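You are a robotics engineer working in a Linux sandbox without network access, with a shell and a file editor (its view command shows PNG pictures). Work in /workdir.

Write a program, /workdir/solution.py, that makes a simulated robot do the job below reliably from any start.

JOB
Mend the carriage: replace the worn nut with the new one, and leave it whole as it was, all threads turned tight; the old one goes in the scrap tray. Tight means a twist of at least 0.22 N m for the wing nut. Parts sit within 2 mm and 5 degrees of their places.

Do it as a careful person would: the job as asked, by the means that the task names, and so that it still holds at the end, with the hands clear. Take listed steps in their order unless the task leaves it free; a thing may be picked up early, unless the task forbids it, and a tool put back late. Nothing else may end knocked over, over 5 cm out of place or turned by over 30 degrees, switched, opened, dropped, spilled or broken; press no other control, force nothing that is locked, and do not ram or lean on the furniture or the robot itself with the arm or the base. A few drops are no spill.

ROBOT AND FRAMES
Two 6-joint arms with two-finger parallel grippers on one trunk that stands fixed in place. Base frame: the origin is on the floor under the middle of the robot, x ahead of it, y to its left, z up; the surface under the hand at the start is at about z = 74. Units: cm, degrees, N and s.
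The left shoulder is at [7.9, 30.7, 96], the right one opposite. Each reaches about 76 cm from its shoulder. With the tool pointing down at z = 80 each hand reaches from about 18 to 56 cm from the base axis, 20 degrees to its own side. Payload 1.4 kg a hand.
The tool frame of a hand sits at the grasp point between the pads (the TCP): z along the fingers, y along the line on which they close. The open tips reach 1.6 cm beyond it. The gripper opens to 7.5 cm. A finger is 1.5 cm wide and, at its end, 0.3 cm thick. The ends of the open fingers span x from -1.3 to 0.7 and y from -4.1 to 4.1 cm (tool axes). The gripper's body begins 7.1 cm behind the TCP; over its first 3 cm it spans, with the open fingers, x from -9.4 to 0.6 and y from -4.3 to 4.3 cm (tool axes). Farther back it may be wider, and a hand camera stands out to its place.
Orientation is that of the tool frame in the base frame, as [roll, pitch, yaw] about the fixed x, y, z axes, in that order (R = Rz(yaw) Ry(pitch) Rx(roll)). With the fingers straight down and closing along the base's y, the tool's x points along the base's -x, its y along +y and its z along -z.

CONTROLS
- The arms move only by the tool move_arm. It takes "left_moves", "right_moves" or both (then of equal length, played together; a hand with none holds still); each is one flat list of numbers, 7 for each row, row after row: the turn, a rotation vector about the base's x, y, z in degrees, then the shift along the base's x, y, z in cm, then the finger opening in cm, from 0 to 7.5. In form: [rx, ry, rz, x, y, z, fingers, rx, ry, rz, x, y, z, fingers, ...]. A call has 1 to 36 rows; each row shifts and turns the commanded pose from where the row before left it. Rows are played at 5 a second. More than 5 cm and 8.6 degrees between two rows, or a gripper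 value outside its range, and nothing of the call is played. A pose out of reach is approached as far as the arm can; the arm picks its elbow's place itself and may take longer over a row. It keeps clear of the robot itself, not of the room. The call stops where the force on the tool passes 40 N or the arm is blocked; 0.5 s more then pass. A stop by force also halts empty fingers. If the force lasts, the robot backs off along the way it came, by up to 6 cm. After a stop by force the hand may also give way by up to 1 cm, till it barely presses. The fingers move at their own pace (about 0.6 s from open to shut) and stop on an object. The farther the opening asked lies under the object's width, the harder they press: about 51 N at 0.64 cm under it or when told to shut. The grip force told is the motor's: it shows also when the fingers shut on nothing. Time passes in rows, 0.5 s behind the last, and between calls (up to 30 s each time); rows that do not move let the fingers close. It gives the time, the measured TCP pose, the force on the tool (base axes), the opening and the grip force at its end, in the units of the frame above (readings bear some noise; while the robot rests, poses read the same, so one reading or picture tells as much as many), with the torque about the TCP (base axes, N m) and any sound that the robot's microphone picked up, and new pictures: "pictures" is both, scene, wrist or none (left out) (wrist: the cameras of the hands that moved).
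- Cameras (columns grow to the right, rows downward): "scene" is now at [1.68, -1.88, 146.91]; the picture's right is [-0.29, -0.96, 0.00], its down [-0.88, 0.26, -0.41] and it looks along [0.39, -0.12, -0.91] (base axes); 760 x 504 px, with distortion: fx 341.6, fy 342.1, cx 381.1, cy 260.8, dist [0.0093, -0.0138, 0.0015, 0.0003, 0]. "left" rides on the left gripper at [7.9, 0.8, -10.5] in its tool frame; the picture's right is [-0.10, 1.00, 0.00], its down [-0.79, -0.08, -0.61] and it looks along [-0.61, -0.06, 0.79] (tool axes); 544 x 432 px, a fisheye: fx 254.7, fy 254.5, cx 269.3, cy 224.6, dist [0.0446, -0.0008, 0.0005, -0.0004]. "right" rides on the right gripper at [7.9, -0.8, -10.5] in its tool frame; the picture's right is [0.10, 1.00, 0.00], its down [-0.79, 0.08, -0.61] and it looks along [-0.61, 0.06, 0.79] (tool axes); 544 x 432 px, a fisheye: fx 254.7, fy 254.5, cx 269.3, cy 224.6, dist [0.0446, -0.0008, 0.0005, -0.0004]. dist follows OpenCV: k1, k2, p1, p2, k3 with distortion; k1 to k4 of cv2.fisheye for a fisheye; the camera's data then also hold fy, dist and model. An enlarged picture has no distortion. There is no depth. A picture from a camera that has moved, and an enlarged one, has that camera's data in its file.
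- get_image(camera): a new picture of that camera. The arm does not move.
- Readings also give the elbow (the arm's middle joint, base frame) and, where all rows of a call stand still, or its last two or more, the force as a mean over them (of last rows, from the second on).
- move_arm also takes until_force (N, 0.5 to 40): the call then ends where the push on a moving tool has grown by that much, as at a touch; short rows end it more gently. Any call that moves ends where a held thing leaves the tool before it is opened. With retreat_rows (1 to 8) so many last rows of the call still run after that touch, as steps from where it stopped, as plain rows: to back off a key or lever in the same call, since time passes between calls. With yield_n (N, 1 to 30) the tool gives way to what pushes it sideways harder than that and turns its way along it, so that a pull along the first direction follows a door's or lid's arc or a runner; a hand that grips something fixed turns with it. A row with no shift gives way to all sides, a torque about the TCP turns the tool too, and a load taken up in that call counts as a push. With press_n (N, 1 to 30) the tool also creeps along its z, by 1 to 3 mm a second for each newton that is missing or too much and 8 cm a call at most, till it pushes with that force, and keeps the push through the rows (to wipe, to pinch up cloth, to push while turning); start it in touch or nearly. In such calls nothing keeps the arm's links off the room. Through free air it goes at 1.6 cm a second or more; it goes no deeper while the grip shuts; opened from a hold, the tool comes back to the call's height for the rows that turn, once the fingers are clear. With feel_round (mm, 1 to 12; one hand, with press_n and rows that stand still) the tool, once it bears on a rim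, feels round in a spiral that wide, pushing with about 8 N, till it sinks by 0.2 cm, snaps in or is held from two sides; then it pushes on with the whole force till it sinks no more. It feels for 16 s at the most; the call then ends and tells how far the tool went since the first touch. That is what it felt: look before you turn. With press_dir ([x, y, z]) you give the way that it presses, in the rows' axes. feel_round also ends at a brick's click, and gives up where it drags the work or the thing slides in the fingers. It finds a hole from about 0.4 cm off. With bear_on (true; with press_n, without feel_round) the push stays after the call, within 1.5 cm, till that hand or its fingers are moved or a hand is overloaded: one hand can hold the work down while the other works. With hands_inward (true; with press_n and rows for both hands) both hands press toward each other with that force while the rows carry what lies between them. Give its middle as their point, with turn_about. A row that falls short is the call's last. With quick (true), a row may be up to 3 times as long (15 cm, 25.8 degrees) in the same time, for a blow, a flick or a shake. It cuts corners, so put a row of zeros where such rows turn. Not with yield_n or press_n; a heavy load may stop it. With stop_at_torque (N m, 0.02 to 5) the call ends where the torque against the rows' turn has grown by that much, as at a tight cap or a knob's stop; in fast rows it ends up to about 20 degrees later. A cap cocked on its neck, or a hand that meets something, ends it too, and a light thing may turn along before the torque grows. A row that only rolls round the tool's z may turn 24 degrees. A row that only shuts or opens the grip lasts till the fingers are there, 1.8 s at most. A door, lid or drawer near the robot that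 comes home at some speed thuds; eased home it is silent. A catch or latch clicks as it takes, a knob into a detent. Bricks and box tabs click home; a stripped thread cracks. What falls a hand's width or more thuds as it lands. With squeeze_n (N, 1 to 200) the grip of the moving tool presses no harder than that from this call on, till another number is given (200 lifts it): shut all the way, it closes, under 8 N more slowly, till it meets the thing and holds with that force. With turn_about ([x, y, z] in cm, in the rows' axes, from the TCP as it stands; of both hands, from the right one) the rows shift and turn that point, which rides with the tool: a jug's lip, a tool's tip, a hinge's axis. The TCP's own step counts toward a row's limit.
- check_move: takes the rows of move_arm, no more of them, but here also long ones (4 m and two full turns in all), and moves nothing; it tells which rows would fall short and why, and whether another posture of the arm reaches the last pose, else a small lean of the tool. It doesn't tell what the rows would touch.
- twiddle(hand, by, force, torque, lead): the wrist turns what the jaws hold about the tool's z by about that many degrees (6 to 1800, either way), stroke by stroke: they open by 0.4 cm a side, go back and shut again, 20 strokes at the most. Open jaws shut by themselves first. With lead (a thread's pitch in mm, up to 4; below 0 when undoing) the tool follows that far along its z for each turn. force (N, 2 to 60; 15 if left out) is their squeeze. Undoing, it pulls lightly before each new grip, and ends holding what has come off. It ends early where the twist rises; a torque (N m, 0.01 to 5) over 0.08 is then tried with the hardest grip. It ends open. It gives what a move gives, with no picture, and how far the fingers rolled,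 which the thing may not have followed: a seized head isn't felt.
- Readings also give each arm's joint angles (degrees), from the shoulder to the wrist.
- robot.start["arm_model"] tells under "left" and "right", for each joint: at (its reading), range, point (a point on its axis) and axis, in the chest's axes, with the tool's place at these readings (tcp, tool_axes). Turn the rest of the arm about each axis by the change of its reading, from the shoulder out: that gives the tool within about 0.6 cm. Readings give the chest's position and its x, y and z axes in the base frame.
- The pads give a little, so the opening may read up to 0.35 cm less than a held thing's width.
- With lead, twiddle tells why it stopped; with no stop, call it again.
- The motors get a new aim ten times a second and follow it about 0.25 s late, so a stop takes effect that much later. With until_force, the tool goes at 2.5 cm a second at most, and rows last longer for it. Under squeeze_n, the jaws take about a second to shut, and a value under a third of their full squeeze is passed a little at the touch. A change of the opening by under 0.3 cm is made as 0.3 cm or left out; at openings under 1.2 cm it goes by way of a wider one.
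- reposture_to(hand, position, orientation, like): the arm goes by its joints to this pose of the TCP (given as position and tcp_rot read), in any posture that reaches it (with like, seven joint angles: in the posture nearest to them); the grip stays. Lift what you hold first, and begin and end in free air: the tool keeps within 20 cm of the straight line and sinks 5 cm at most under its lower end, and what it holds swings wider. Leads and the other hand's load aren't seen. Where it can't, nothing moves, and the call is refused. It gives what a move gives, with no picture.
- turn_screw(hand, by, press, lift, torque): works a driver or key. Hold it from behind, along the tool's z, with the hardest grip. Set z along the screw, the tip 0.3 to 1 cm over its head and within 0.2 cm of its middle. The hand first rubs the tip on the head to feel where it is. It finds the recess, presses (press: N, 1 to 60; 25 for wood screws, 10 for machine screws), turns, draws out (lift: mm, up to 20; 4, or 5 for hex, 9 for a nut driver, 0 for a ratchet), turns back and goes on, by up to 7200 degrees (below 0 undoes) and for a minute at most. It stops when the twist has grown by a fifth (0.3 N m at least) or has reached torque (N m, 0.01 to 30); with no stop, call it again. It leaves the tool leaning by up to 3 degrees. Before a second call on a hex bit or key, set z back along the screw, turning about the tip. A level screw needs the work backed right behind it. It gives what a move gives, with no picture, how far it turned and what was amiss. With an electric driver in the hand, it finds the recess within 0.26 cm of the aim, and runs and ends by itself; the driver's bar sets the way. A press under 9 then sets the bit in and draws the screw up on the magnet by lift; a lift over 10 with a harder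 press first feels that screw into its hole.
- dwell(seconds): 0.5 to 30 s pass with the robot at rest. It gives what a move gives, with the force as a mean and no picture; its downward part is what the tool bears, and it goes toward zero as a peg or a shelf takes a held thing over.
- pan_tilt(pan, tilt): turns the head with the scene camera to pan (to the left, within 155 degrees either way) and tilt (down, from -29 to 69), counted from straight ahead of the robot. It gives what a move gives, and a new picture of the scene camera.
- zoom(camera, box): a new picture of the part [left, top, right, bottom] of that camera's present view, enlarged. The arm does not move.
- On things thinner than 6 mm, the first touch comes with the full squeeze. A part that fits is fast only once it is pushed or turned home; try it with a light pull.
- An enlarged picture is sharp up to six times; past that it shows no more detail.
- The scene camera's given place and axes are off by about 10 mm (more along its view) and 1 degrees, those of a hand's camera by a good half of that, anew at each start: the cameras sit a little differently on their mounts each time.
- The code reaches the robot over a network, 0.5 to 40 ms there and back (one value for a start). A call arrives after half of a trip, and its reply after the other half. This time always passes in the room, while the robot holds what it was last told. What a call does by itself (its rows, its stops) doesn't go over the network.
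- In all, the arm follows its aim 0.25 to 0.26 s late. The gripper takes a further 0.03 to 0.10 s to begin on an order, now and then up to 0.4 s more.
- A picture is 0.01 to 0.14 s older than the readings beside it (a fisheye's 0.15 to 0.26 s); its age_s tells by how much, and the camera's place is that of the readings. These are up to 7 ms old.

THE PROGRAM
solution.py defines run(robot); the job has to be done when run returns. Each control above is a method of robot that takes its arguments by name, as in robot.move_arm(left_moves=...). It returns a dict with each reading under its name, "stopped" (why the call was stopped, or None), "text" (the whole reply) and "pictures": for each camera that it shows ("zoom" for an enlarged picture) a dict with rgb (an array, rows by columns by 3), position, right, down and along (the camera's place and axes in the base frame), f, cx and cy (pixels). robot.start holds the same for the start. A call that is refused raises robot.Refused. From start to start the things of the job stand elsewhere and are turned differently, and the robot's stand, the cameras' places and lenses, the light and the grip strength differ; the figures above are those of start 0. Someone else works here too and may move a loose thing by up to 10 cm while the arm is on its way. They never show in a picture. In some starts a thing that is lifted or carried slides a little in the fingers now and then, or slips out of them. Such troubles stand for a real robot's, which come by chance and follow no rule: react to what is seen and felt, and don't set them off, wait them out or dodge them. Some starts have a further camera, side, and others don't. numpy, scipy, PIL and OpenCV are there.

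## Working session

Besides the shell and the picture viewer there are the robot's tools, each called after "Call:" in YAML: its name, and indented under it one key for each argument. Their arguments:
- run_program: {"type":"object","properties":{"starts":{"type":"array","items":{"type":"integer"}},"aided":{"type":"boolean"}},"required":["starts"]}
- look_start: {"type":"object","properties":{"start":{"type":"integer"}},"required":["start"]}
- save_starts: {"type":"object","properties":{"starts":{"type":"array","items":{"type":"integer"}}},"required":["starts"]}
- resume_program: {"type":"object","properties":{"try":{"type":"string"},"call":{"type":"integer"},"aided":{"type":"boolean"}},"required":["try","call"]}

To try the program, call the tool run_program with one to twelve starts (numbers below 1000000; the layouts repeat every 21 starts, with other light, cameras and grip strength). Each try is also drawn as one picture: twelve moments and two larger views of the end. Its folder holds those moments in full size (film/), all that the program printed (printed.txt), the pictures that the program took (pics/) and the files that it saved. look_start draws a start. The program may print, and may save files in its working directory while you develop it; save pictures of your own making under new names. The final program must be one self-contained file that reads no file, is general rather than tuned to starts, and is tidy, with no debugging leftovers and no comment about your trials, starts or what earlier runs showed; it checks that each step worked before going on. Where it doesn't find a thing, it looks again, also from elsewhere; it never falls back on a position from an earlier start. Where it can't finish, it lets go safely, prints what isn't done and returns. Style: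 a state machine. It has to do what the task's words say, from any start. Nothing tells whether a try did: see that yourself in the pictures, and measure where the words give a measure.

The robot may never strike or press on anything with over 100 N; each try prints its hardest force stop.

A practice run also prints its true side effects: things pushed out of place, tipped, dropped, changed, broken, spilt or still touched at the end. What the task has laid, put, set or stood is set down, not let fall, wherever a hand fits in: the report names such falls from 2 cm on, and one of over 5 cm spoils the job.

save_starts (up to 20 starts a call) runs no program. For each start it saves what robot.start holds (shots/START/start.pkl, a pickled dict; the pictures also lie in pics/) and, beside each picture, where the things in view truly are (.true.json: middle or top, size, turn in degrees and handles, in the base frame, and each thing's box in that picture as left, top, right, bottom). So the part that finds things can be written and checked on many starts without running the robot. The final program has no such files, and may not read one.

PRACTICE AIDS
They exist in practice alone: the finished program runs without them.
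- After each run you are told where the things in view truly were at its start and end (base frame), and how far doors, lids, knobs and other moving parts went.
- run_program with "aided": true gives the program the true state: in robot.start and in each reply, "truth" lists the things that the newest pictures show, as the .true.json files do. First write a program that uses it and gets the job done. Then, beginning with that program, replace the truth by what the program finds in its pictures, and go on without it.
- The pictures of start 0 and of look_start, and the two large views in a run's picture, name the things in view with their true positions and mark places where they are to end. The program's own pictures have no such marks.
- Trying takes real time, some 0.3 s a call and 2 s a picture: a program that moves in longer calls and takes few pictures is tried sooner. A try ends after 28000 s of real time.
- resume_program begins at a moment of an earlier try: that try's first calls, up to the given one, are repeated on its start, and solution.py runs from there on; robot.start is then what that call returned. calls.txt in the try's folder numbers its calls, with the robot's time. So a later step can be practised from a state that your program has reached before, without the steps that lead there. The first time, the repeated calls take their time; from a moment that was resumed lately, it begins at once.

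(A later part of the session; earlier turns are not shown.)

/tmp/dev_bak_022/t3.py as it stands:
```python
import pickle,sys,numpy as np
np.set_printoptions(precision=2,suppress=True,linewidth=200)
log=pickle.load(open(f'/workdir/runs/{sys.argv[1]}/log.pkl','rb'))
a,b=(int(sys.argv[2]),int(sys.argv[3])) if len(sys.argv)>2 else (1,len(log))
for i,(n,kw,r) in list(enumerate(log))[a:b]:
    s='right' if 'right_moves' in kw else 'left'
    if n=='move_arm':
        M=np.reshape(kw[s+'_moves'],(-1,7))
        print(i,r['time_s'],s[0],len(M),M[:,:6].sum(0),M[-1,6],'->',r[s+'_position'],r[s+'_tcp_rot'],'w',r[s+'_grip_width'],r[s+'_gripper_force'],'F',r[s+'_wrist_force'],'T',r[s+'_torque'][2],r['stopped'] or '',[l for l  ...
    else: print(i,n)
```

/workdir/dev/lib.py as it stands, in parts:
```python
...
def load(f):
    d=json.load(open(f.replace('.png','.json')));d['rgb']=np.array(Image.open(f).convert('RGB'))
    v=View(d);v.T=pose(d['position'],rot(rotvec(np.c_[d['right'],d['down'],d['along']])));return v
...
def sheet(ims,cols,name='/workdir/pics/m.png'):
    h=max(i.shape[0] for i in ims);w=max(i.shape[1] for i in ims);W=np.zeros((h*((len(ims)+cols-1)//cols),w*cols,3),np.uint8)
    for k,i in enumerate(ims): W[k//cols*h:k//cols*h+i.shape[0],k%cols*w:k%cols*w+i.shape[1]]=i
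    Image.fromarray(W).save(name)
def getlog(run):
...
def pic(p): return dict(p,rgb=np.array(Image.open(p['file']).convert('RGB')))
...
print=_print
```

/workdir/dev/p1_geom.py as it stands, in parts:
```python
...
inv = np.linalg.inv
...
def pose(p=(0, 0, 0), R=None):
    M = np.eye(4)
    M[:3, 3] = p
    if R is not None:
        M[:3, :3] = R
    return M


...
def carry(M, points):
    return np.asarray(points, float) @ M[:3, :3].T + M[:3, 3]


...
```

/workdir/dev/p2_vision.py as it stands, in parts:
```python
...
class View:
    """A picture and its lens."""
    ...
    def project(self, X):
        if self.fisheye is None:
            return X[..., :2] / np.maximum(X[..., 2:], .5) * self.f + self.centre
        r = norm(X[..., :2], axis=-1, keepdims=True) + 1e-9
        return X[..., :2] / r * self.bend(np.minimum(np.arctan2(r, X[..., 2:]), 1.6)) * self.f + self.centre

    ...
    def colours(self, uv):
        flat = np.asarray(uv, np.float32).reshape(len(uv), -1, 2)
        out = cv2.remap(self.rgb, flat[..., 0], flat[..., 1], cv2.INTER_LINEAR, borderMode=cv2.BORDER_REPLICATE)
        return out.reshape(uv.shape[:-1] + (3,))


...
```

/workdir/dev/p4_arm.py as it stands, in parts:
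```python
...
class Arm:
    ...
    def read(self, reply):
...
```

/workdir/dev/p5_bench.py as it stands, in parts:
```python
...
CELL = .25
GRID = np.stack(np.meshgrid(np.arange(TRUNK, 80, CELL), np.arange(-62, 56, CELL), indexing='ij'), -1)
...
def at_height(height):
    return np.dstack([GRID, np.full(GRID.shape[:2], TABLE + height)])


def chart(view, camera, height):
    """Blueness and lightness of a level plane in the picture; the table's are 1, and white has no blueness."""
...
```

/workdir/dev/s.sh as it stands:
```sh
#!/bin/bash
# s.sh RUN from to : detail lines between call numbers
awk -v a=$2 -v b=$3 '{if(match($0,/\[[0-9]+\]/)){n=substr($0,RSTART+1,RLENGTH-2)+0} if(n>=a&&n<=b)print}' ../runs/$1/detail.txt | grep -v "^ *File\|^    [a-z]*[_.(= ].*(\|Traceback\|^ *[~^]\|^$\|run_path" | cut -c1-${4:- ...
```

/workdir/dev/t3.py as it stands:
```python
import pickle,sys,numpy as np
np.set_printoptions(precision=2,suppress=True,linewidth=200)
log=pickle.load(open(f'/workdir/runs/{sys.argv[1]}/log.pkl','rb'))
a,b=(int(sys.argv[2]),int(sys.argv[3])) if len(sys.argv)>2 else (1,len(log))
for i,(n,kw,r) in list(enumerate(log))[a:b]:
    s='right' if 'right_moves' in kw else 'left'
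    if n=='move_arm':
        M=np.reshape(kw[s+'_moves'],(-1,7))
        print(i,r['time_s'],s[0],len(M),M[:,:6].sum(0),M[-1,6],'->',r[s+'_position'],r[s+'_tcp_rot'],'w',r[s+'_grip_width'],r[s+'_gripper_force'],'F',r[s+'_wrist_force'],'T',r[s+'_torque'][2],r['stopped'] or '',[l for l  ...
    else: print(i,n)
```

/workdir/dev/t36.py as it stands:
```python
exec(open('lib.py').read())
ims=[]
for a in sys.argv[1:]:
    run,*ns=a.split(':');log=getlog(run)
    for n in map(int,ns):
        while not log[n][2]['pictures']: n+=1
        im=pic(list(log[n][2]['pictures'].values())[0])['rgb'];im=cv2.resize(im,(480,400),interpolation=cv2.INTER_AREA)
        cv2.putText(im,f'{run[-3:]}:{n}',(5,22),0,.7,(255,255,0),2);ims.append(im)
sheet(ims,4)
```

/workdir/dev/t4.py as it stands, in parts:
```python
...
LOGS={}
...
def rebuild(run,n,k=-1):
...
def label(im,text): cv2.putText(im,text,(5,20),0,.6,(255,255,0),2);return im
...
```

View /workdir/pics/m.png

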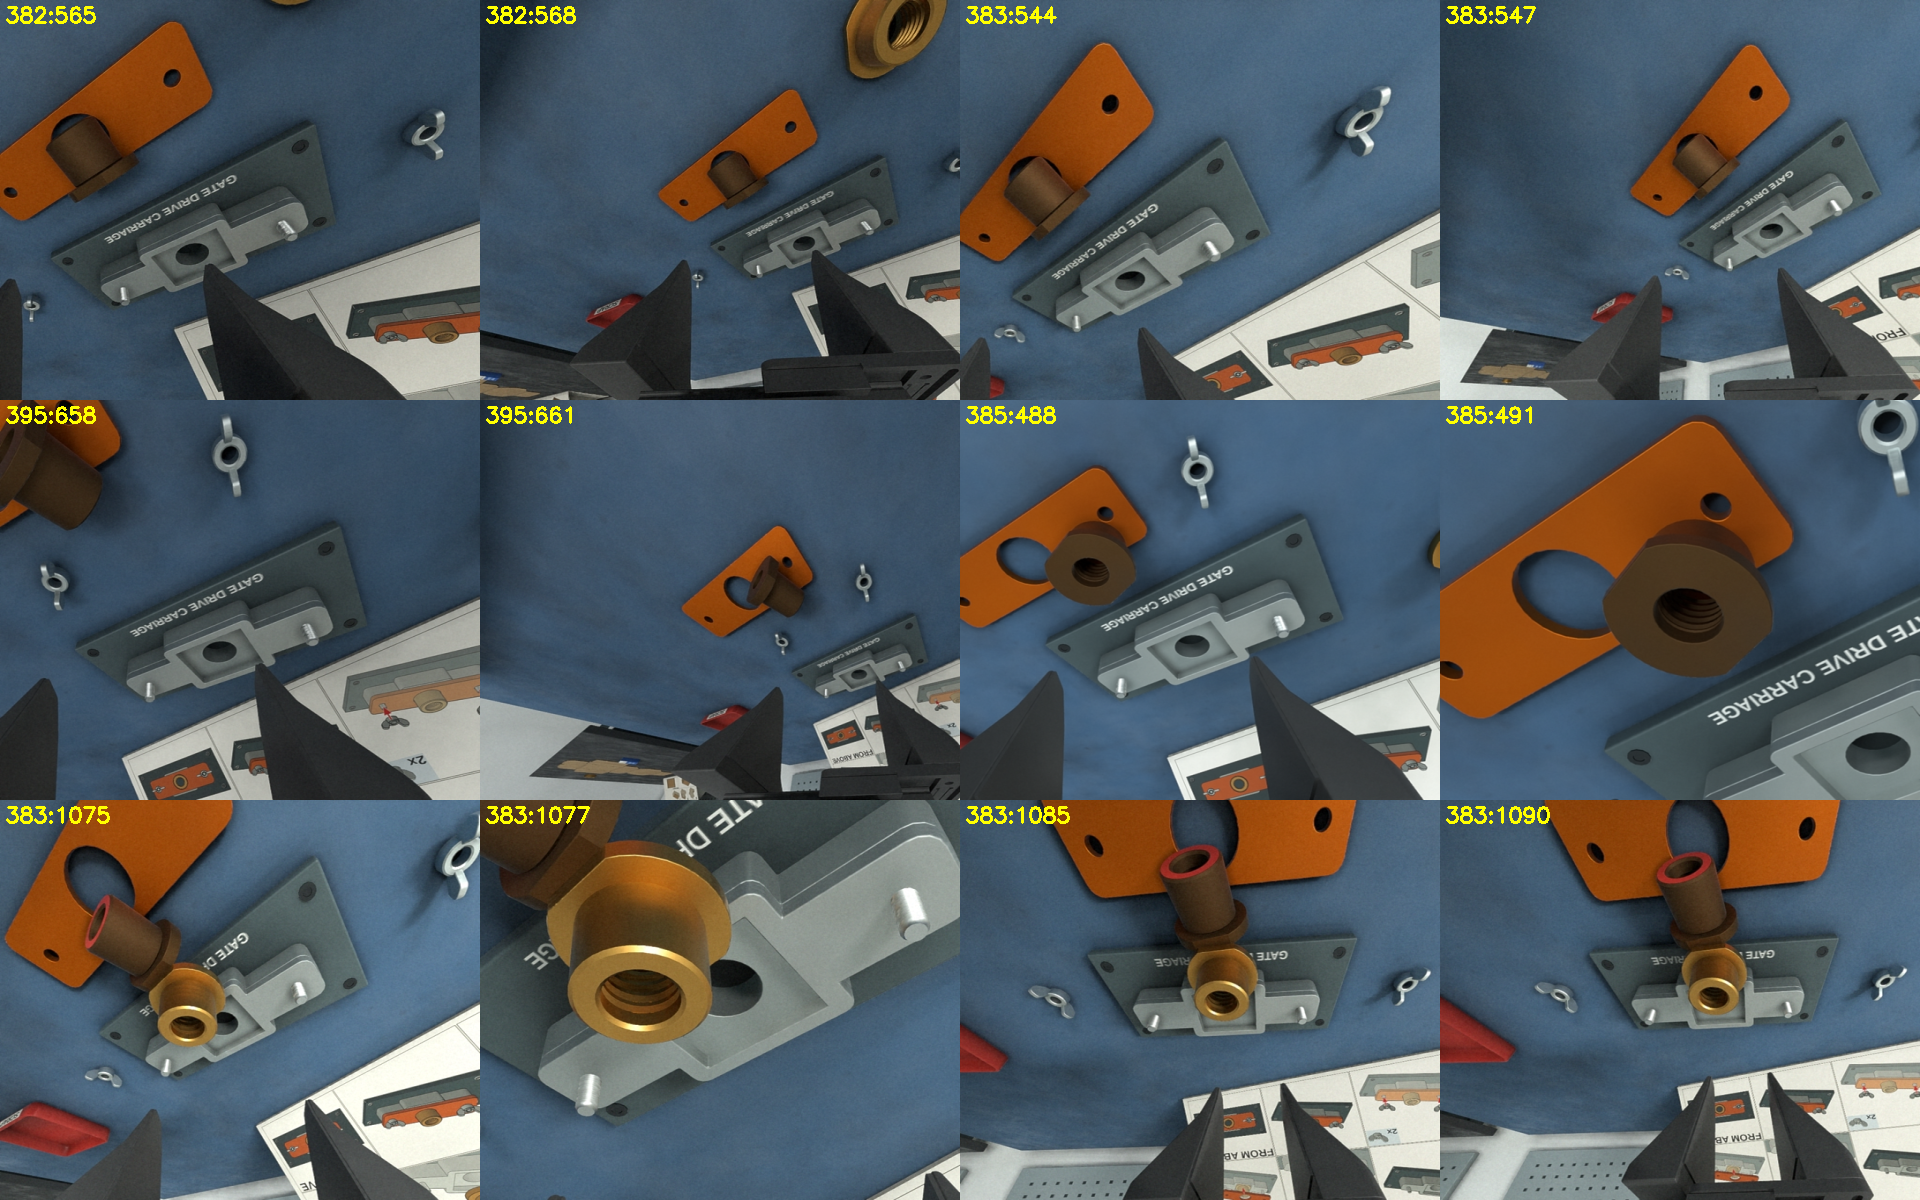

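```bash
cd /workdir/dev; ./s.sh 061_start400 462 545 170 | grep -v "carriage" | awk '!/ 0\.[0-3][0-9] /' | head -40; echo; ./s.sh 061_start387 450 630 170 | grep -v "carriage" | awk '!/ 0\.[0-3][0-9] /' | head -70
```

```text
  [467] r worn nut 92 0.87 [  2.59 -21.84   3.94] h11.3 t179.7  [([51.0, -29.8, 76.0], 134.0, 180)]
PLAN worn nut (-78.0, 'right', 48, 22, '[ 27.5  -13.01  77.44] h90.0 t150.0')
  [473] r worn nut 105 0.95 [  2.44 -22.     3.99] h62.6 t179.2  [([51.0, -29.8, 76.0], 134.0, 180)]
  [476] r worn nut 82 0.93 [  2.46 -22.07   4.02] h138.9 t179.6  [([51.0, -29.8, 76.0], 134.0, 180)]
  [486] r worn nut 74 0.97 [  2.27 -22.08   4.72] h-18.2 t178.3 held, slid [ 0.   -0.18  0.43  0.   -0.03  0.01] [([50.7, -29.9, 76.6], 134.0, 178)]
  [505] r worn nut 109 0.97 [-21.21  -4.29   2.25] h93.3 t97.8  [([27.3, -14.3, 76.0], -178.0, 97)]
PLAN worn nut (-78.0, 'right', 48, 98, '[ 27.5  -13.01  77.44] h90.0 t150.0')
  [509] r worn nut 52 0.93 [-21.36  -4.33   2.23] h91.5 t97.4  [([27.3, -14.3, 76.0], -178.0, 97)]
  [512] r worn nut 38 0.72 [-21.33  -4.38   2.24] h96.3 t97.6  [([27.3, -14.3, 76.0], -178.0, 97)]
  setback in recover the worn nut is not where it was 512
  [520] r worn nut 110 0.99 [-21.22  -4.3    2.26] h95.3 t97.5  [([27.3, -14.3, 76.0], -178.0, 97)]
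PLAN worn nut (-78.0, 'right', 48, 98, '[ 27.5  -13.01  77.44] h90.0 t150.0')
  [524] r worn nut 52 0.91 [-21.35  -4.35   2.25] h88.1 t97.3  [([27.3, -14.3, 76.0], -178.0, 97)]
  [527] r worn nut 40 0.77 [-21.34  -4.37   2.24] h84.1 t97.7  [([27.3, -14.3, 76.0], -178.0, 97)]
  setback in recover the worn nut is not where it was 527
  [535] r worn nut 107 0.96 [-21.22  -4.28   2.25] h94.7 t97.4  [([27.3, -14.3, 76.0], -178.0, 97)]
PLAN worn nut (-78.0, 'right', 48, 98, '[ 27.5  -13.01  77.44] h90.0 t150.0')
  [539] r worn nut 53 0.95 [-21.36  -4.34   2.22] h91.8 t97.3  [([27.3, -14.3, 76.0], -178.0, 97)]
  [542] r worn nut 35 0.67 [-21.34  -4.41   2.21] h89.8 t97.3  [([27.3, -14.3, 76.0], -178.0, 97)]
  setback in recover the worn nut is not where it was 542

  [462] l worn nut 67 0.78 [-20.7   -1.35   2.63] h-72.9 t103.1  [([31.5, 17.2, 76.2], -176.0, 102)]
PLAN worn nut (-78.0, 'left', 48, -52, '[33.74 13.08 77.44] h-60.0 t150.0')
  [466] l worn nut 57 0.95 [-20.71  -1.18   2.62] h-74.1 t102.2  [([31.5, 17.2, 76.2], -176.0, 102)]
  [469] l worn nut 40 0.73 [-20.78  -1.15   2.44] h-75.3 t101.8  [([31.5, 17.2, 76.2], -176.0, 102)]
  setback in recover the worn nut is not where it was 469
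  [477] l worn nut 104 0.95 [-20.71  -1.36   2.62] h-161.4 t102.5  [([31.5, 17.2, 76.2], -176.0, 102)]
PLAN worn nut (-78.0, 'left', 48, -52, '[33.74 13.08 77.44] h-60.0 t150.0')
  [482] l worn nut 55 0.95 [-20.69  -1.23   2.63] h-162.1 t102.1  [([31.5, 17.2, 76.2], -176.0, 102)]
  [485] l worn nut 43 0.80 [-20.71  -1.27   2.48] h-156.3 t102.5  [([31.5, 17.2, 76.2], -176.0, 102)]
  setback in recover the worn nut is not where it was 485
  [493] l worn nut 103 0.94 [-20.71  -1.37   2.62] h-161.4 t102.5  [([31.5, 17.2, 76.2], -176.0, 102)]
PLAN worn nut (-78.0, 'left', 48, -52, '[33.74 13.08 77.44] h-60.0 t150.0')
  [498] l worn nut 58 1.00 [-20.68  -1.24   2.61] h-161.3 t102.2  [([31.5, 17.2, 76.2], -176.0, 102)]
  [501] l worn nut 49 0.91 [-20.69  -1.14   2.48] h-159.1 t102.4  [([31.5, 17.2, 76.2], -176.0, 102)]
  [528] l worn nut 55 0.98 [-20.73  -1.03   0.2 ] h92.0 t0.1  [([32.8, 15.9, 76.0], -78.0, 0)]
  [529] l worn nut 55 0.98 [-20.75  -1.03   0.22] h94.4 t0.2  [([32.8, 15.9, 76.0], -78.0, 0)]
OK   worn nut 412..530 from [-6.86 -1.47  6.7 ] h-0.1 t1.5 | [-6.35  3.14  2.51] h-18.1 t101.2 > [-20.7   -1.35   2.63] h-72.9 t103.1 > [-20.71  -1.36   2.62] h-161.4 t10
PLAN worn nut (2.77, 'left', 12, -30, '[54.59 14.95 77.2 ] h100.9 t0.0')
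  [534] l worn nut 57 0.95 [-20.64  -1.04   0.08] h91.8 t0.1  [([32.8, 15.9, 76.0], -78.0, 0)]
  [537] l worn nut 63 1.00 [-20.6   -1.12  -0.06] h92.3 t0.4  [([32.8, 15.9, 76.0], -78.0, 0)]
  [561] l worn nut 70 0.64 [-10.32  -7.83   2.59] h9.1 t114.1  [([42.4, 10.6, 76.0], 29.0, 97)]
  [571] l worn nut 68 1.00 [-10.27  -8.11   2.7 ] h52.7 t97.3  [([42.4, 10.6, 76.0], 29.0, 97)]
PLAN worn nut (-78.0, 'left', 48, -60, '[33.74 13.08 77.44] h-60.0 t150.0')
  [578] l worn nut 52 0.98 [-10.21  -8.11   2.24] h46.6 t97.7  [([42.4, 10.6, 76.0], 29.0, 97)]
  [581] l worn nut 30 0.94 [-10.14  -8.09   2.22] h51.0 t98.9  [([42.4, 10.6, 76.0], 29.0, 97)]
  setback in recover the worn nut is not where it was 581
  [589] l worn nut 67 0.99 [-10.48  -7.98   3.29] h6.6 t97.1  [([42.4, 10.6, 76.0], 29.0, 97)]
PLAN worn nut (-78.0, 'left', 48, -60, '[33.74 13.08 77.44] h-60.0 t150.0')
  [595] l worn nut 57 1.00 [-10.11  -8.06   2.24] h3.3 t97.7  [([42.4, 10.6, 76.0], 29.0, 97)]
  [598] l worn nut 27 0.93 [-10.03  -8.11   2.15] h6.7 t98.5  [([42.4, 10.6, 76.0], 29.0, 97)]
  setback in recover the worn nut is not where it was 598
  [606] l worn nut 66 0.97 [-10.01  -8.24   1.99] h23.8 t97.0  [([42.4, 10.6, 76.0], 29.0, 97)]
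PLAN worn nut (-78.0, 'left', 48, -60, '[33.74 13.08 77.44] h-60.0 t150.0')
  [612] l worn nut 43 0.98 [-10.07  -8.12   2.17] h28.0 t97.4  [([42.4, 10.6, 76.0], 29.0, 97)]
  setback in recover the worn nut is not where it was 612
  [620] l worn nut 66 0.97 [-10.39  -8.06   2.97] h49.0 t97.3  [([42.4, 10.6, 76.0], 29.0, 97)]
PLAN worn nut (-78.0, 'left', 48, -60, '[33.74 13.08 77.44] h-60.0 t150.0')
  [626] l worn nut 53 1.00 [-10.11  -8.1    2.24] h54.1 t97.7  [([42.4, 10.6, 76.0], 29.0, 97)]
  [629] l worn nut 28 0.97 [-10.04  -8.19   2.12] h50.9 t97.7  [([42.4, 10.6, 76.0], 29.0, 97)]
  setback in recover the worn nut is not where it was 629
FAIL worn nut 552..629 from [-7.06  0.48  5.88] h99.5 t0.7 | [-10.27  -8.11   2.7 ] h52.7 t97.3 > [-10.48  -7.98   3.29] h6.6 t97.1 > [-10.01  -8.24   1.99] h23.8 t97.0 >
PLAN new nut (3.24, 'left', 12, -60, '[54.59 14.95 77.2 ] h1.4 t0.0')
```

```bash
cd /workdir/dev; f(){ echo "== $1"; ./s.sh 061_start$1 $2 $3 190 | grep -v " carriage" | awk '!/ 0\.[0-3][0-9] \[/' | head -${4:-24}; }; f 414 1147 1180; f 382 1096 1130 14; f 380 712 772 22; f 385 1419 1440 10; python3 t3.py 061_start380 752 762 | cut -c1-220
```

```text
== 414
  [1147] l new nut 99 0.95 [-7.92  1.21 -0.07] h-23.1 t0.3  [([45.5, 8.2, 76.0], 67.0, 0)]
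OK   new nut 1138..1147 from [-2.98 -0.08  6.05] h-10.6 t1.8 | [-7.92  1.21  0.  ] h-23.1 t0.0
PLAN wing nut (4.99, 'right', 24, 45, '[53.35  0.43 79.5 ] h127.5 t0.0')
  [1152] wing nut: nothing
  setback the wing nut is not where it was 1153
  [1160] r wing nut 14 0.61 [ 0.01 -6.4   6.02] h78.4 t0.2  [([37.8, 3.5, 75.1], 102.0, 0)]
  [1160] r wing nut 14 0.58 [ 0.16 -6.31  5.89] h78.5 t0.3  [([37.8, 3.5, 75.1], 102.0, 0)]
  [1161] r wing nut 135 0.85 [-15.66  -3.56   0.03] h-167.7 t0.5  [([37.8, 3.5, 75.1], 102.0, 0)]
  [1162] r wing nut 134 0.84 [-15.67  -3.59   0.05] h-167.9 t1.4  [([37.8, 3.5, 75.1], 102.0, 0)]
  [1163] r wing nut 140 0.83 [-15.86  -4.4    1.01] h-170.6 t8.0  [([37.8, 3.5, 75.1], 102.0, 0)]
  [1164] r wing nut 86 0.54 [-4.13  1.58  1.16] h155.1 t2.2  [([37.8, 3.5, 75.1], 102.0, 0)]
  [1165] r wing nut 78 0.49 [-1.41 -1.52  3.98] h93.1 t1.5  [([37.8, 3.5, 75.1], 102.0, 0)]
  [1171] l wing nut 100 0.60 [-15.66  -3.54   0.1 ] h-167.3 t8.0  [([37.8, 3.5, 75.1], 102.0, 0)]
  [1174] l wing nut 97 0.60 [-15.62  -3.71  -0.05] h-167.4 t7.8  [([37.8, 3.5, 75.1], 102.0, 0)]
ENDED the left hand is held off its way 1179
STOPPED
== 382
  [1104] l new nut 84 0.79 [-6.38  2.91  2.69] h173.3 t101.6  [([40.2, 14.2, 76.0], -73.0, 97)]
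  [1105] l new nut 44 0.40 [-9.12  4.02  0.96] h-138.1 t0.9  [([40.2, 14.2, 76.0], -73.0, 97)]
  [1107] l new nut 57 0.55 [-3.21  1.35  4.66] h-96.8 t2.0  [([40.2, 14.2, 76.0], -73.0, 97)]
PLAN new nut (-78.0, 'left', 48, 15, '[27.44 13.02 77.44] h-97.5 t150.0')
  [1111] l new nut 46 0.51 [-6.39  2.73  2.72] h-165.4 t106.3  [([40.2, 14.2, 76.0], -73.0, 97)]
  [1114] l new nut 49 0.58 [-6.34  2.87  2.26] h-164.2 t99.4  [([40.2, 14.2, 76.0], -73.0, 97)]
  setback in recover the left hand is held off its way 1118
PLAN new nut (-78.0, 'left', 48, 15, '[27.44 13.02 77.44] h-97.5 t150.0')
  [1125] l new nut 44 0.46 [-7.36  2.27  2.77] h-167.0 t102.2  [([40.2, 14.2, 76.0], -73.0, 97)]
  setback in recover the new nut is not where it was 1125
== 380
  [721] r worn nut 91 0.84 [10.32 -6.05  3.97] h-18.5 t179.6  [([58.8, -9.1, 76.0], 119.0, 180)]
PLAN worn nut (-78.0, 'right', 48, 82, '[ 30.89 -13.8   77.44] h-37.5 t150.0')
  [727] r worn nut 95 0.86 [10.36 -6.3   4.01] h111.6 t179.9  [([58.8, -9.1, 76.0], 119.0, 180)]
  [730] r worn nut 82 0.93 [10.33 -6.29  4.03] h96.1 t179.6  [([58.8, -9.1, 76.0], 119.0, 180)]
  [739] r worn nut 74 0.95 [10.14 -6.46  4.57] h109.9 t178.7 held, slid [ 0.69  0.41 -2.04 -0.04  0.05  0.01] [([58.5, -9.4, 76.4], 119.0, 179)]
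  [757] r worn nut 94 0.86 [-17.69  -9.55   2.39] h12.2 t100.5  [([29.3, -11.4, 76.2], 34.0, 102)]
PLAN worn nut (-78.0, 'left', 48, -38, '[33.8  13.11 77.44] h-52.5 t150.0')
  setback in recover the left arm was stopped: out of reach 761
PLAN worn nut (-78.0, 'left', 48, -38, '[33.8  13.11 77.44] h-52.5 t150.0')
  setback in recover the left arm was stopped: out of reach 764
PLAN worn nut (-78.0, 'left', 48, -38, '[33.8  13.11 77.44] h-52.5 t150.0')
  setback in recover the left arm was stopped: out of reach 768
PLAN worn nut (-78.0, 'left', 48, -38, '[33.8  13.11 77.44] h-52.5 t150.0')
  setback in recover the left arm was stopped: out of reach 771
FAIL worn nut 712..771 from [ 1.47 -9.12  8.59] h29.6 t1.7 | [10.32 -6.05  3.97] h-18.5 t179.6 > [-17.69  -9.55   2.39] h12.2 t100.5
PLAN new nut (6.72, 'left', 24, -45, '[50.43 -4.65 77.2 ] h1.9 t0.0')
== 385
  [1423] l wing nut 150 0.87 [-7.31  5.26 -0.03] h-115.9 t0.5  [([41.2, 17.3, 75.1], -26.0, 0)]
  [1427] l wing nut 151 0.87 [-7.26  5.23 -0.07] h-115.9 t0.6  [([41.2, 17.3, 75.1], -26.0, 0)]
  setback the left hand is held off its way 1428
PLAN wing nut (4.43, 'left', 18, -24, '[48.89 18.3  79.5 ] h-105.0 t0.0')
  [1434] l wing nut 150 0.86 [-7.36  5.28  0.02] h-115.8 t0.3  [([41.2, 17.3, 75.1], -26.0, 0)]
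  [1438] l wing nut 151 0.87 [-7.28  5.23 -0.05] h-115.8 t0.4  [([41.2, 17.3, 75.1], -26.0, 0)]
  setback the left hand is held off its way 1439
PLAN wing nut (4.43, 'left', 18, -24, '[48.89 18.3  79.5 ] h-105.0 t0.0')
752 1042.9 r 13 [ -4.48 -32.57  67.04  -0.09  -1.87  10.47] 7.5 -> [28.89, -12.85, 90.16] [177.7, 3.2, -154.9] w 7.51 0.2 F [0.8, 0.7, -0.9] T -0.02  []
753 dwell
754 zoom
755 get_image
756 zoom
757 zoom
758 zoom
759 1058.0 r 10 [ -0.98   2.14 -29.41  -1.6  -24.34   5.68] 7.5 -> [27.14, -36.97, 95.99] [178.6, 1.7, 176.2] w 7.51 0.0 F [-0.7, 0.5, -0.4] T -0.01  []
760 1062.4 l 19 [-21.33 -42.53 -36.96  -2.81 -55.24   6.24] 6.4 -> [27.03, -11.88, 102.94] [-173.4, 52.4, 146.4] w 6.36 0.1 F [0.0, -2.2, 2.0] T 0.03  []
761 1067.4 l 31 [  0.21   0.01   0.47  -0.11  -0.49 -21.4 ] 6.4 -> [27.1, -12.47, 86.94] [-173.4, 52.5, 146.4] w 6.36 0.1 F [0.8, -1.5, -0.3] T 0.03  []
```

```bash
cd /workdir/dev; python3 t36.py 061_start414:1152:1160:1171:1174 061_start382:1104:1111:1114:1125 061_start385:1423:1427 061_start400:881 061_start387:1014; python3 t3.py 061_start414 1165 1180 | cut -c1-200; python3 t3.py 061_start382 1108 1120 | cut -c1-200; python3 - <<'E'
exec(open('lib.py').read())
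log=getlog('061_start380');print(log[761][2]['text']);print(log[760][2]['text'])
E
```

```text
1165 zoom
1166 1687.5 r 14 [ -8.07  17.59 -39.33  -8.6  -39.62   5.64] 7.5 -> [32.26, -40.36, 96.58] [179.5, 1.4, 178.5] w 7.5 0.1 F [-2.9, -0.2, -0.1] T 0.01  []
1167 1690.9 l 14 [-12.1  -13.34 -83.1    9.43 -35.97 -15.86] 5.4 -> [37.95, 3.42, 80.65] [178.7, 19.3, 96.7] w 5.39 0.2 F [-1.6, 1.4, 1.8] T 0.03  []
1168 dwell
1169 zoom
1170 zoom
1171 zoom
1172 1695.0 l 9 [-0.16  0.1   2.89 -0.05  0.13 -4.27] 5.4 -> [38.03, 3.41, 76.61] [178.8, 19.5, 99.1] w 5.39 0.0 F [-0.9, 0.7, 1.4] T -0.03  []
1173 dwell
1174 zoom
1175 1697.6 l 4 [ 0.1  -0.06  0.22 -0.02 -0.04 -0.75] 5.4 -> [38.08, 3.46, 76.52] [178.9, 19.5, 99.2] w 5.39 0.2 F [-2.6, 2.3, 5.4] T -0.02  []
1176 1699.0 l 4 [ 0.11 -0.13  0.18 -0.06 -0.09 -0.66] 5.4 -> [37.99, 3.35, 76.49] [179.0, 19.5, 99.5] w 5.39 0.6 F [0.4, 1.6, 11.0] T -0.07  []
1177 1700.3 l 4 [ 0.12 -0.19 -0.01  0.01  0.   -0.63] 5.4 -> [37.99, 3.36, 76.47] [179.1, 19.5, 99.9] w 5.41 0.8 F [-1.0, 2.0, 11.8] T -0.12  []
1178 1701.6 l 4 [ 0.13 -0.26 -0.26  0.01 -0.01 -0.61] 5.4 -> [37.98, 3.37, 76.43] [179.2, 19.6, 100.0] w 5.41 1.0 F [-1.4, 3.0, 15.8] T -0.14  []
1179 1703.2 l 5 [-0.62  0.99  0.64  0.01  0.1   2.49] 5.4 -> [38.0, 3.41, 76.56] [179.3, 19.8, 100.3] w 5.39 0.1 F [0.4, 0.2, 2.9] T 0.0  []
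1108 1381.5 l 9 [  0.43 -30.23  37.22  -7.41   0.63  -5.16] 6.4 -> [39.09, 13.8, 85.1] [176.9, 46.0, -167.0] w 6.35 0.1 F [0.8, 0.3, 0.2] T -0.04  []
1109 1384.1 l 10 [-0.13 -0.26  0.22  0.07  0.34 -5.17] 6.4 -> [39.08, 13.98, 80.22] [177.7, 46.4, -166.0] w 6.35 0.0 F [0.2, -0.5, 0.1] T -0.01  []
1110 dwell
1111 zoom
1112 1387.8 l 8 [ 0.32  0.25 -0.19  0.07  0.14 -3.57] 6.4 -> [39.57, 14.1, 76.92] [178.4, 47.2, -165.6] w 6.35 0.0 F [0.5, -0.1, 0.9] T 0.03  []
1113 dwell
1114 zoom
1115 1390.7 l 4 [ 0.43  0.73 -0.12 -0.34  0.02 -0.81] 6.4 -> [39.81, 13.87, 76.6] [179.5, 47.9, -164.5] w 6.35 0.1 F [-0.2, 0.2, 2.2] T 0.01  []
1116 1392.1 l 4 [ 0.8   1.03 -0.26 -0.53  0.2  -0.49] 6.4 -> [39.92, 13.78, 76.42] [179.6, 48.2, -164.0] w 6.35 0.1 F [1.0, 0.7, 3.6] T 0.0  []
1117 1393.4 l 4 [ 0.78  1.04 -0.56 -0.61  0.27 -0.31] 6.4 -> [39.89, 13.8, 76.43] [179.5, 48.4, -164.2] w 6.37 0.1 F [1.3, 0.2, 3.8] T 0.07  []
1118 1395.0 l 5 [-2.38 -4.26  1.4   1.79 -0.79  1.12] 6.4 -> [40.01, 13.78, 76.48] [179.9, 48.8, -163.5] w 6.35 0.0 F [-0.7, 1.4, 1.7] T 0.05  []
1119 1395.7 l 1 [0. 0. 0. 0. 0. 0.] 6.4 -> [40.01, 13.77, 76.48] [180.0, 48.8, -163.5] w 6.35 0.1 F [0.7, -0.6, 1.2] T 0.02  []
time_s: 1067.4
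left_position: [27.1, -12.47, 86.94]
left_tcp_rot: [-173.4, 52.5, 146.4]
left_wrist_force: [0.8, -1.5, -0.3]
left_torque: [0.03, 0.02, 0.03]
left_grip_width: 6.36
left_gripper_force: 0.1
left_joint angles: [69.0, 21.9, 0.0, 118.9, -10.3, 111.3, 22.3]
left_elbow: [10.2, 18.89, 120.51]
left hand out of reach, approached as far as the arm can: row 22 (row 22: the arm would meet the robot's body; short by 0.8 cm and 0.0 degrees)
right_position: [27.13, -37.02, 95.97]
right_tcp_rot: [178.6, 1.7, 176.2]
right_wrist_force: [-1.0, 0.9, -0.2]
right_torque: [-0.02, 0.03, 0.01]
right_grip_width: 7.51
right_gripper_force: 0.0
right_joint angles: [-17.1, -2.5, 0.0, 111.4, 69.8, 88.2, -13.3]
right_elbow: [6.8, -30.2, 122.41]
left joints allow a turn about the tool's z of: [80.0, -90.0]
chest position: [0.01, 0.01, 95.99]
chest axes: [[1.0, 0.0, 0.0], [0.0, 1.0, 0.0], [0.0, 0.0, 1.0]]
time_s: 1062.4
left_position: [27.03, -11.88, 102.94]
left_tcp_rot: [-173.4, 52.4, 146.4]
left_wrist_force: [0.0, -2.2, 2.0]
left_torque: [0.02, 0.05, 0.03]
left_grip_width: 6.36
left_gripper_force: 0.1
left_joint angles: [68.8, 9.2, 0.0, 96.3, 25.0, 111.1, 22.1]
left_elbow: [8.2, 24.21, 122.1]
right_position: [27.15, -37.02, 95.98]
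right_tcp_rot: [178.6, 1.7, 176.2]
right_wrist_force: [-0.5, 0.2, 0.6]
right_torque: [-0.02, 0.01, -0.03]
right_grip_width: 7.51
right_gripper_force: 0.1
right_joint angles: [-17.1, -2.5, 0.0, 111.4, 69.7, 88.2, -13.3]
right_elbow: [6.8, -30.2, 122.41]
left joints allow a turn about the tool's z of: [140.0, -90.0]
chest position: [0.01, 0.01, 95.99]
chest axes: [[1.0, 0.0, 0.0], [0.0, 1.0, 0.0], [0.0, 0.0, 1.0]]
```

View /workdir/pics/m.png

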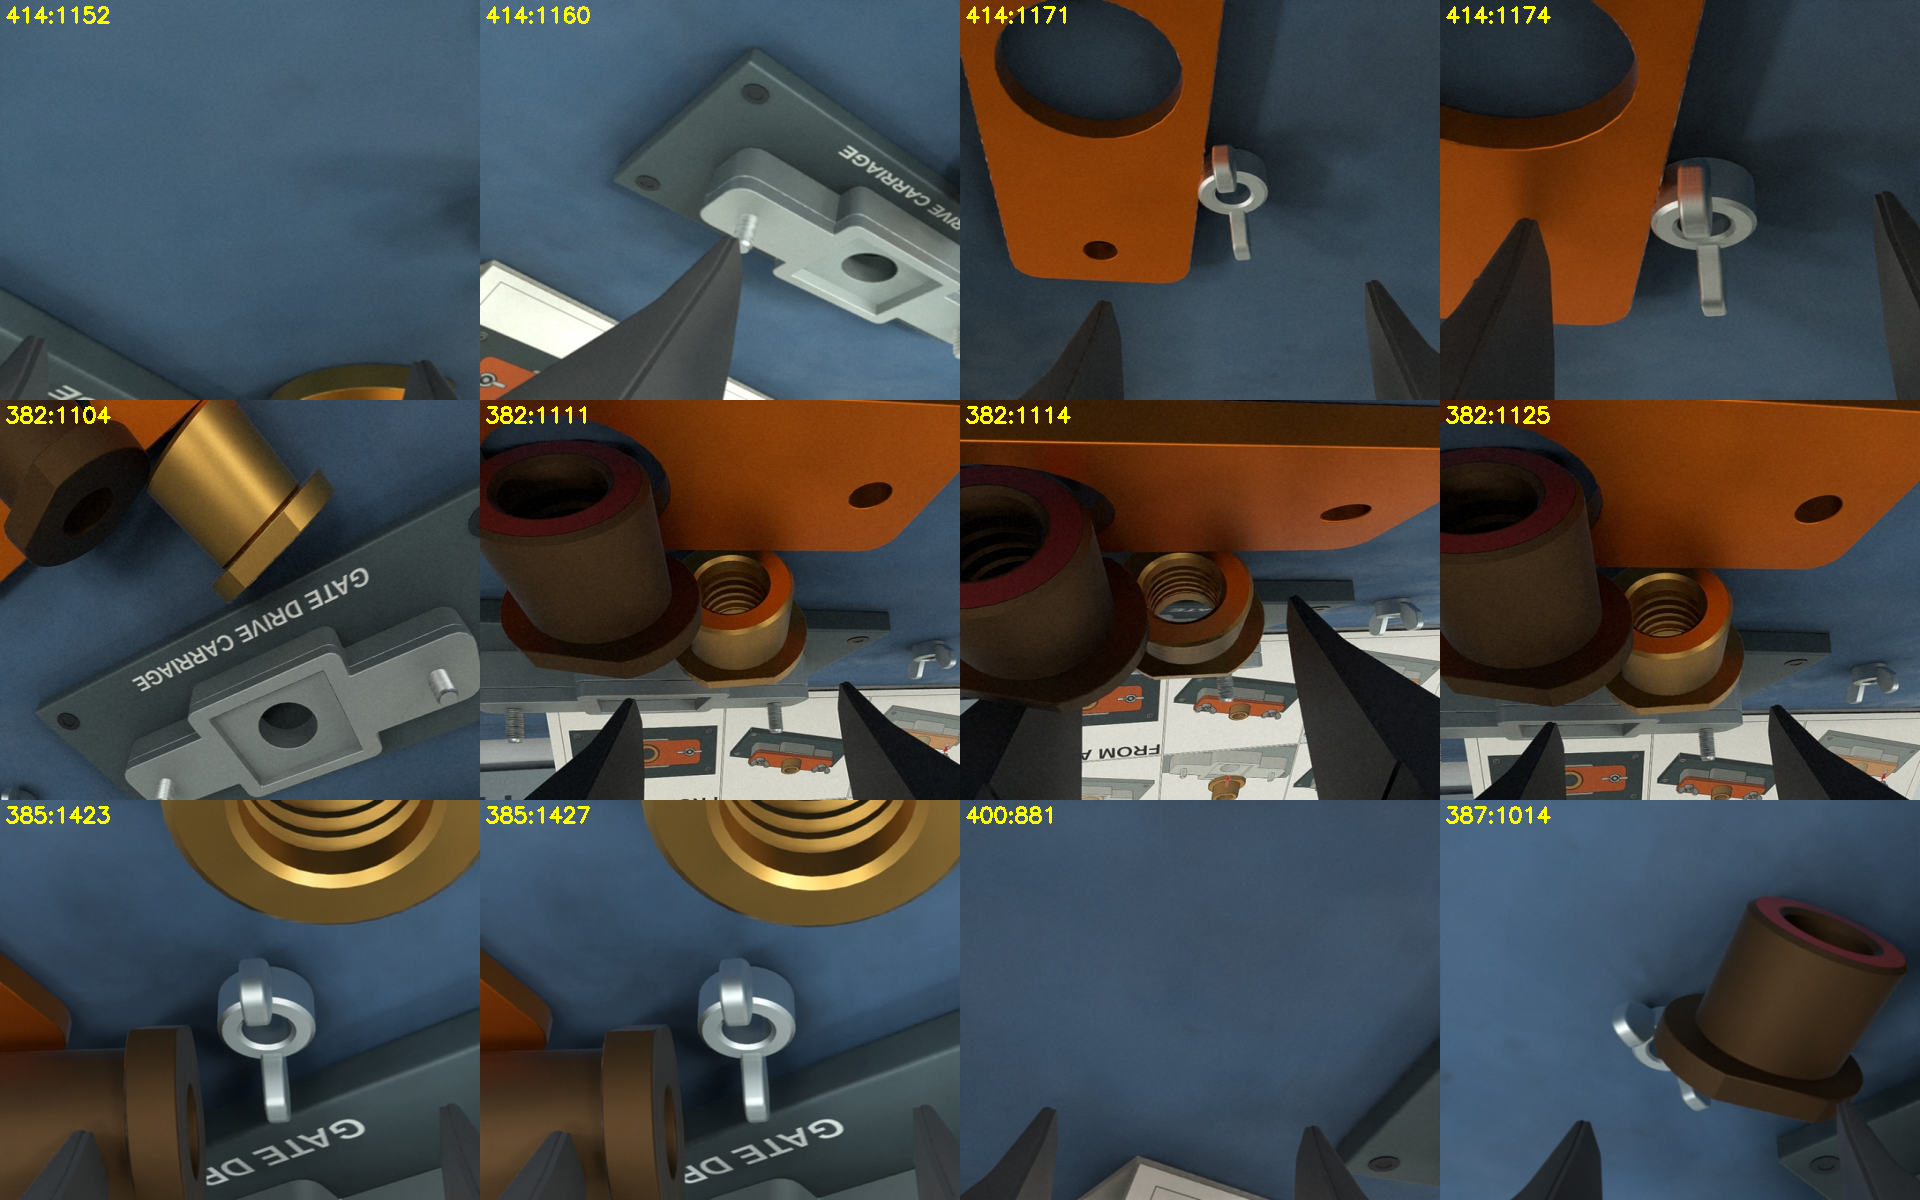

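```bash
cd /workdir/dev; f(){ echo "== $1"; ./s.sh 061_start$1 $2 $3 170 | grep -v " carriage" | awk '!/ 0\.[0-3][0-9] \[/' | head -${4:-24}; }; f 395 1160 1310 34; f 382 1398 1535 45
```

```text
== 395
  [1169] l new nut 52 0.49 [-2.18  1.21  4.65] h1.1 t2.1  [([40.4, 19.6, 76.0], 60.0, 180)]
  [1175] l new nut 40 0.41 [-2.94  1.34  1.09] h2.5 t4.9  [([40.4, 19.6, 76.0], 60.0, 180)]
  [1176] l new nut 49 0.47 [-2.02  0.87  4.28] h40.0 t6.8  [([40.4, 19.6, 76.0], 60.0, 180)]
  [1182] l new nut 36 0.42 [-3.19 -0.51  0.87] h-15.7 t1.0  [([40.4, 19.6, 76.0], 60.0, 180)]
  [1189] l new nut 52 0.50 [-12.66   7.66   2.96] h-40.0 t43.4  [([40.4, 19.6, 76.0], 60.0, 180)]
  [1196] l new nut 82 0.77 [-13.03   7.52   3.92] h-39.2 t179.7  [([40.4, 19.6, 76.0], 60.0, 180)]
  [1203] l new nut 69 0.66 [-12.67   7.35   3.42] h-27.4 t175.1  [([40.4, 19.6, 76.0], 60.0, 180)]
  [1205] l new nut 54 0.57 [-2.92 -0.71  1.48] h2.3 t1.1  [([40.4, 19.6, 76.0], 60.0, 180)]
  [1211] l new nut 49 0.47 [-12.72   7.62   3.27] h-26.1 t46.2  [([40.4, 19.6, 76.0], 60.0, 180)]
  [1213] l new nut 53 0.52 [-3.66 -0.68  1.54] h-81.8 t4.7  [([40.4, 19.6, 76.0], 60.0, 180)]
  [1219] l new nut 57 0.54 [-13.22   7.71   3.48] h-70.8 t119.9  [([40.4, 19.6, 76.0], 60.0, 180)]
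  [1221] l new nut 43 0.46 [-3.36 -0.46  1.25] h-146.1 t5.6  [([40.4, 19.6, 76.0], 60.0, 180)]
  [1227] l new nut 82 0.78 [-13.04   7.54   3.94] h-19.0 t179.8  [([40.4, 19.6, 76.0], 60.0, 180)]
  [1233] l new nut 83 0.81 [-13.07   7.55   3.92] h32.2 t179.7  [([40.4, 19.6, 76.0], 60.0, 180)]
  [1235] l new nut 53 0.56 [-2.98 -0.78  1.19] h4.2 t5.2  [([40.4, 19.6, 76.0], 60.0, 180)]
PLAN new nut (-78.0, 'left', 48, -22, '[30.8  19.11 77.44] h-52.5 t150.0')
  [1239] l new nut 104 0.95 [-13.35   7.6    4.04] h-17.3 t179.6  [([40.4, 19.6, 76.0], 60.0, 180)]
  [1242] l new nut 78 0.76 [-13.32   7.53   4.14] h10.7 t179.5  [([40.4, 19.6, 76.0], 60.0, 180)]
  [1251] l new nut 59 0.77 [-13.57   7.61   4.72] h-26.4 t177.6 held, slid [  0.12   1.02 -73.33   0.02  -0.03  -0.  ] [([40.0, 19.6, 76.5], 60.0, 178)]
  [1267] l new nut 89 0.80 [-18.32   5.64   1.79] h-25.9 t103.2  [([33.8, 19.5, 76.1], 16.0, 104)]
PLAN new nut (-78.0, 'left', 48, -60, '[30.8  19.11 77.44] h-52.5 t150.0')
  [1273] l new nut 59 0.57 [-18.54   5.1    2.75] h-17.0 t100.9  [([33.8, 19.5, 76.1], 16.0, 104)]
  [1276] l new nut 48 0.46 [-17.97   3.74   2.02] h-24.5 t103.4  [([33.8, 19.5, 76.1], 16.0, 104)]
  setback in recover the left hand is held off its way 1280
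PLAN new nut (-78.0, 'left', 48, -60, '[30.8  19.11 77.44] h-52.5 t150.0')
  [1287] l new nut 71 0.66 [-18.96   5.9    2.79] h-29.7 t108.0  [([33.9, 19.4, 76.1], 14.0, 104)]
  [1290] l new nut 83 0.81 [-18.97   5.87   2.71] h-67.6 t104.5  [([33.9, 19.4, 76.1], 14.0, 104)]
  [1297] l new nut 45 0.66 [-19.13   6.03   3.31] h-64.0 t103.4 held, slid [ 0.91  0.35  1.58 -0.03  0.06 -0.09] [([33.7, 19.7, 76.7], 16.0, 103)]
  [1298] l new nut 51 0.74 [-19.12   6.04   3.35] h-61.6 t103.9 held, slid [ 1.19 -0.24  3.61  0.01  0.07 -0.08] [([33.7, 19.7, 76.7], 16.0, 103)]
== 382
  [1408] l wing nut 86 0.66 [-6.35 -9.22  1.54] h-126.4 t124.7  [([42.5, 3.7, 74.9], -13.0, 85)]
  [1409] l wing nut 45 0.65 [ -2.99 -35.16   1.78] h-149.9 t93.7  [([42.5, 3.7, 74.9], -13.0, 85)]
  [1412] l wing nut 69 0.55 [-0.29 -6.98  4.08] h-89.4 t3.2  [([42.5, 3.7, 74.9], -13.0, 85)]
PLAN wing nut (6.35, 'left', 0, 0, '[27.58 13.44 75.9 ] h0.0 t180.0')
  setback in recover the wing nut is not where it was 1417
  [1426] l wing nut 24 0.52 [ -2.61 -35.76   0.01] h145.6 t0.3  [([42.5, 3.7, 74.9], -13.0, 85)]
  [1427] l wing nut 64 0.45 [-7.31 -8.43  0.49] h-133.3 t65.4  [([42.5, 3.7, 74.9], -13.0, 85)]
  [1428] l wing nut 55 0.50 [ -2.26 -35.23   2.41] h-134.8 t122.5  [([42.5, 3.7, 74.9], -13.0, 85)]
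  [1429] l wing nut 72 0.41 [-9.61  1.21  0.89] h-143.3 t3.1  [([42.5, 3.7, 74.9], -13.0, 85)]
  [1431] l wing nut 82 0.47 [-1.08  0.2   4.12] h143.5 t2.5  [([42.5, 3.7, 74.9], -13.0, 85)]
  [1441] l wing nut 155 0.79 [-6.14 -9.45  0.76] h-128.3 t85.4  [([42.5, 3.7, 74.9], -13.0, 85)]
  [1442] l wing nut 57 0.46 [  3.25 -43.15   3.71] h-164.1 t155.0  [([42.5, 3.7, 74.9], -13.0, 85)]
  [1443] l wing nut 95 0.50 [-9.7   0.79  0.87] h-138.9 t2.7  [([42.5, 3.7, 74.9], -13.0, 85)]
  [1444] l wing nut 80 0.47 [-4.29 -4.51  1.27] h-52.4 t2.6  [([42.5, 3.7, 74.9], -13.0, 85)]
  [1445] l wing nut 70 0.40 [-1.33 -0.24  4.1 ] h156.4 t1.3  [([42.5, 3.7, 74.9], -13.0, 85)]
PLAN wing nut (4.57, 'left', 12, 0, '[27.45 13.55 75.9 ] h-45.0 t168.0')
  [1450] l wing nut 137 0.75 [-6.05 -9.42  0.7 ] h-130.4 t86.0  [([42.5, 3.7, 74.9], -13.0, 85)]
  [1454] l wing nut 130 0.73 [-5.99 -9.41  0.6 ] h-132.4 t85.2  [([42.5, 3.7, 74.9], -13.0, 85)]
  setback in recover the left hand is held off its way 1458
PLAN wing nut (6.16, 'left', 12, 8, '[27.45 13.55 75.9 ] h-45.0 t168.0')
  [1466] l wing nut 110 0.61 [-6.24 -9.4   1.01] h-142.4 t81.5  [([42.5, 3.7, 74.9], -13.0, 85)]
  [1469] l wing nut 108 0.70 [-6.05 -9.47  0.64] h-125.2 t83.8  [([42.5, 3.7, 74.9], -13.0, 85)]
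  [1502] l wing nut 130 0.80 [-21.51   1.4    0.72] h175.4 t88.2  [([28.1, 13.5, 74.8], -85.0, 90)]
  [1503] l wing nut 141 0.69 [-17.36 -64.12   0.71] h90.1 t17.1  [([28.1, 13.5, 74.8], -85.0, 90)]
  [1504] l wing nut 89 0.51 [-9.89  1.69  0.77] h54.3 t4.8  [([28.1, 13.5, 74.8], -85.0, 90)]
PLAN wing nut (-72.0, 'left', -24, 8, '[27.57 14.02 76.21] h-97.5 t132.0')
  [1509] l wing nut 128 0.65 [-21.66   1.53   0.4 ] h173.1 t84.6  [([28.1, 13.5, 74.8], -85.0, 90)]
  [1514] l wing nut 119 0.63 [-21.69   1.56   0.69] h-176.9 t84.9  [([28.1, 13.5, 74.8], -85.0, 90)]
  setback in recover the left hand is held off its way 1517
PLAN wing nut (-72.0, 'left', -24, 8, '[27.57 14.02 76.21] h-97.5 t132.0')
  [1526] l wing nut 132 0.66 [-21.66   1.53   0.53] h174.1 t84.4  [([28.1, 13.5, 74.8], -85.0, 90)]
  [1531] l wing nut 131 0.68 [-21.8    1.46   0.66] h171.6 t85.4  [([28.1, 13.5, 74.8], -85.0, 90)]
  setback in recover the left hand is held off its way 1534
FAIL wing nut 1398..1534 from [-0.05 -6.57  7.76] h-118.8 t0.4 | [-6.35 -9.22  1.54] h-126.4 t124.7 > [-6.14 -9.45  0.76] h-128.3 t85.4 > [-21.51   1.4    0.72] h175.4 t8
STOPPED
```

```bash
cd /workdir/dev; cat > t37.py <<'E'
exec(open('t4.py').read().split("if __name__")[0])
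def at_look(run,n):
    log=getlog(run) if run not in LOGS else LOGS[run][0]
    S=pickle.load(open(f'/workdir/runs/{run}/sights.pkl','rb'))
    while log[n][0]!='get_image': n+=1
    m=min(s['n'] for s in S if s['n']>n)
    b,a,t,s,v,log=rebuild(run,m,0)
    return b,a,t,View(pic(log[n][2]['pictures'][a.side])),n
if __name__=='__main__':
  ims=[]
  for arg in sys.argv[1:]:
    run,n=arg.split(':');b,a,t,v,n=at_look(run,int(n))
    X=carry(inv(a.camera),at_height(2));rgb=v.colours(v.project(X));bl=chart(v,a.camera,2)[0]
    c=np.round(((b.plate if 'T' not in os.environ else b.tray).pose[:2,3]-GRID[0,0])/CELL).astype(int);sl=np.s_[max(0,c[0]-45):c[0]+45,c[1]-55:c[1]+55]
    g=np.log((rgb[...,1]+1)/(rgb[...,0]+1))
    for im in (rgb.astype(np.uint8),cv2.applyColorMap(np.nan_to_num(np.clip((bl+8)*25,0,255)).astype(np.uint8),cv2.COLORMAP_TURBO)[...,::-1],cv2.applyColorMap(np.clip((g+1.6)*100,0,255).astype(np.uint8),cv2.COLORMAP_TURBO)[...,::-1]):
        ims.append(label(cv2.resize(im[sl],None,fx=3,fy=3,interpolation=cv2.INTER_NEAREST),f'{run[-3:]}:{n}'))
  sheet(ims,6)
E
python3 t37.py 061_start382:562 061_start382:572 061_start383:542 061_start383:551 061_start395:656 061_start395:665 061_start385:486 061_start385:496
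```

```text
(no output)
```

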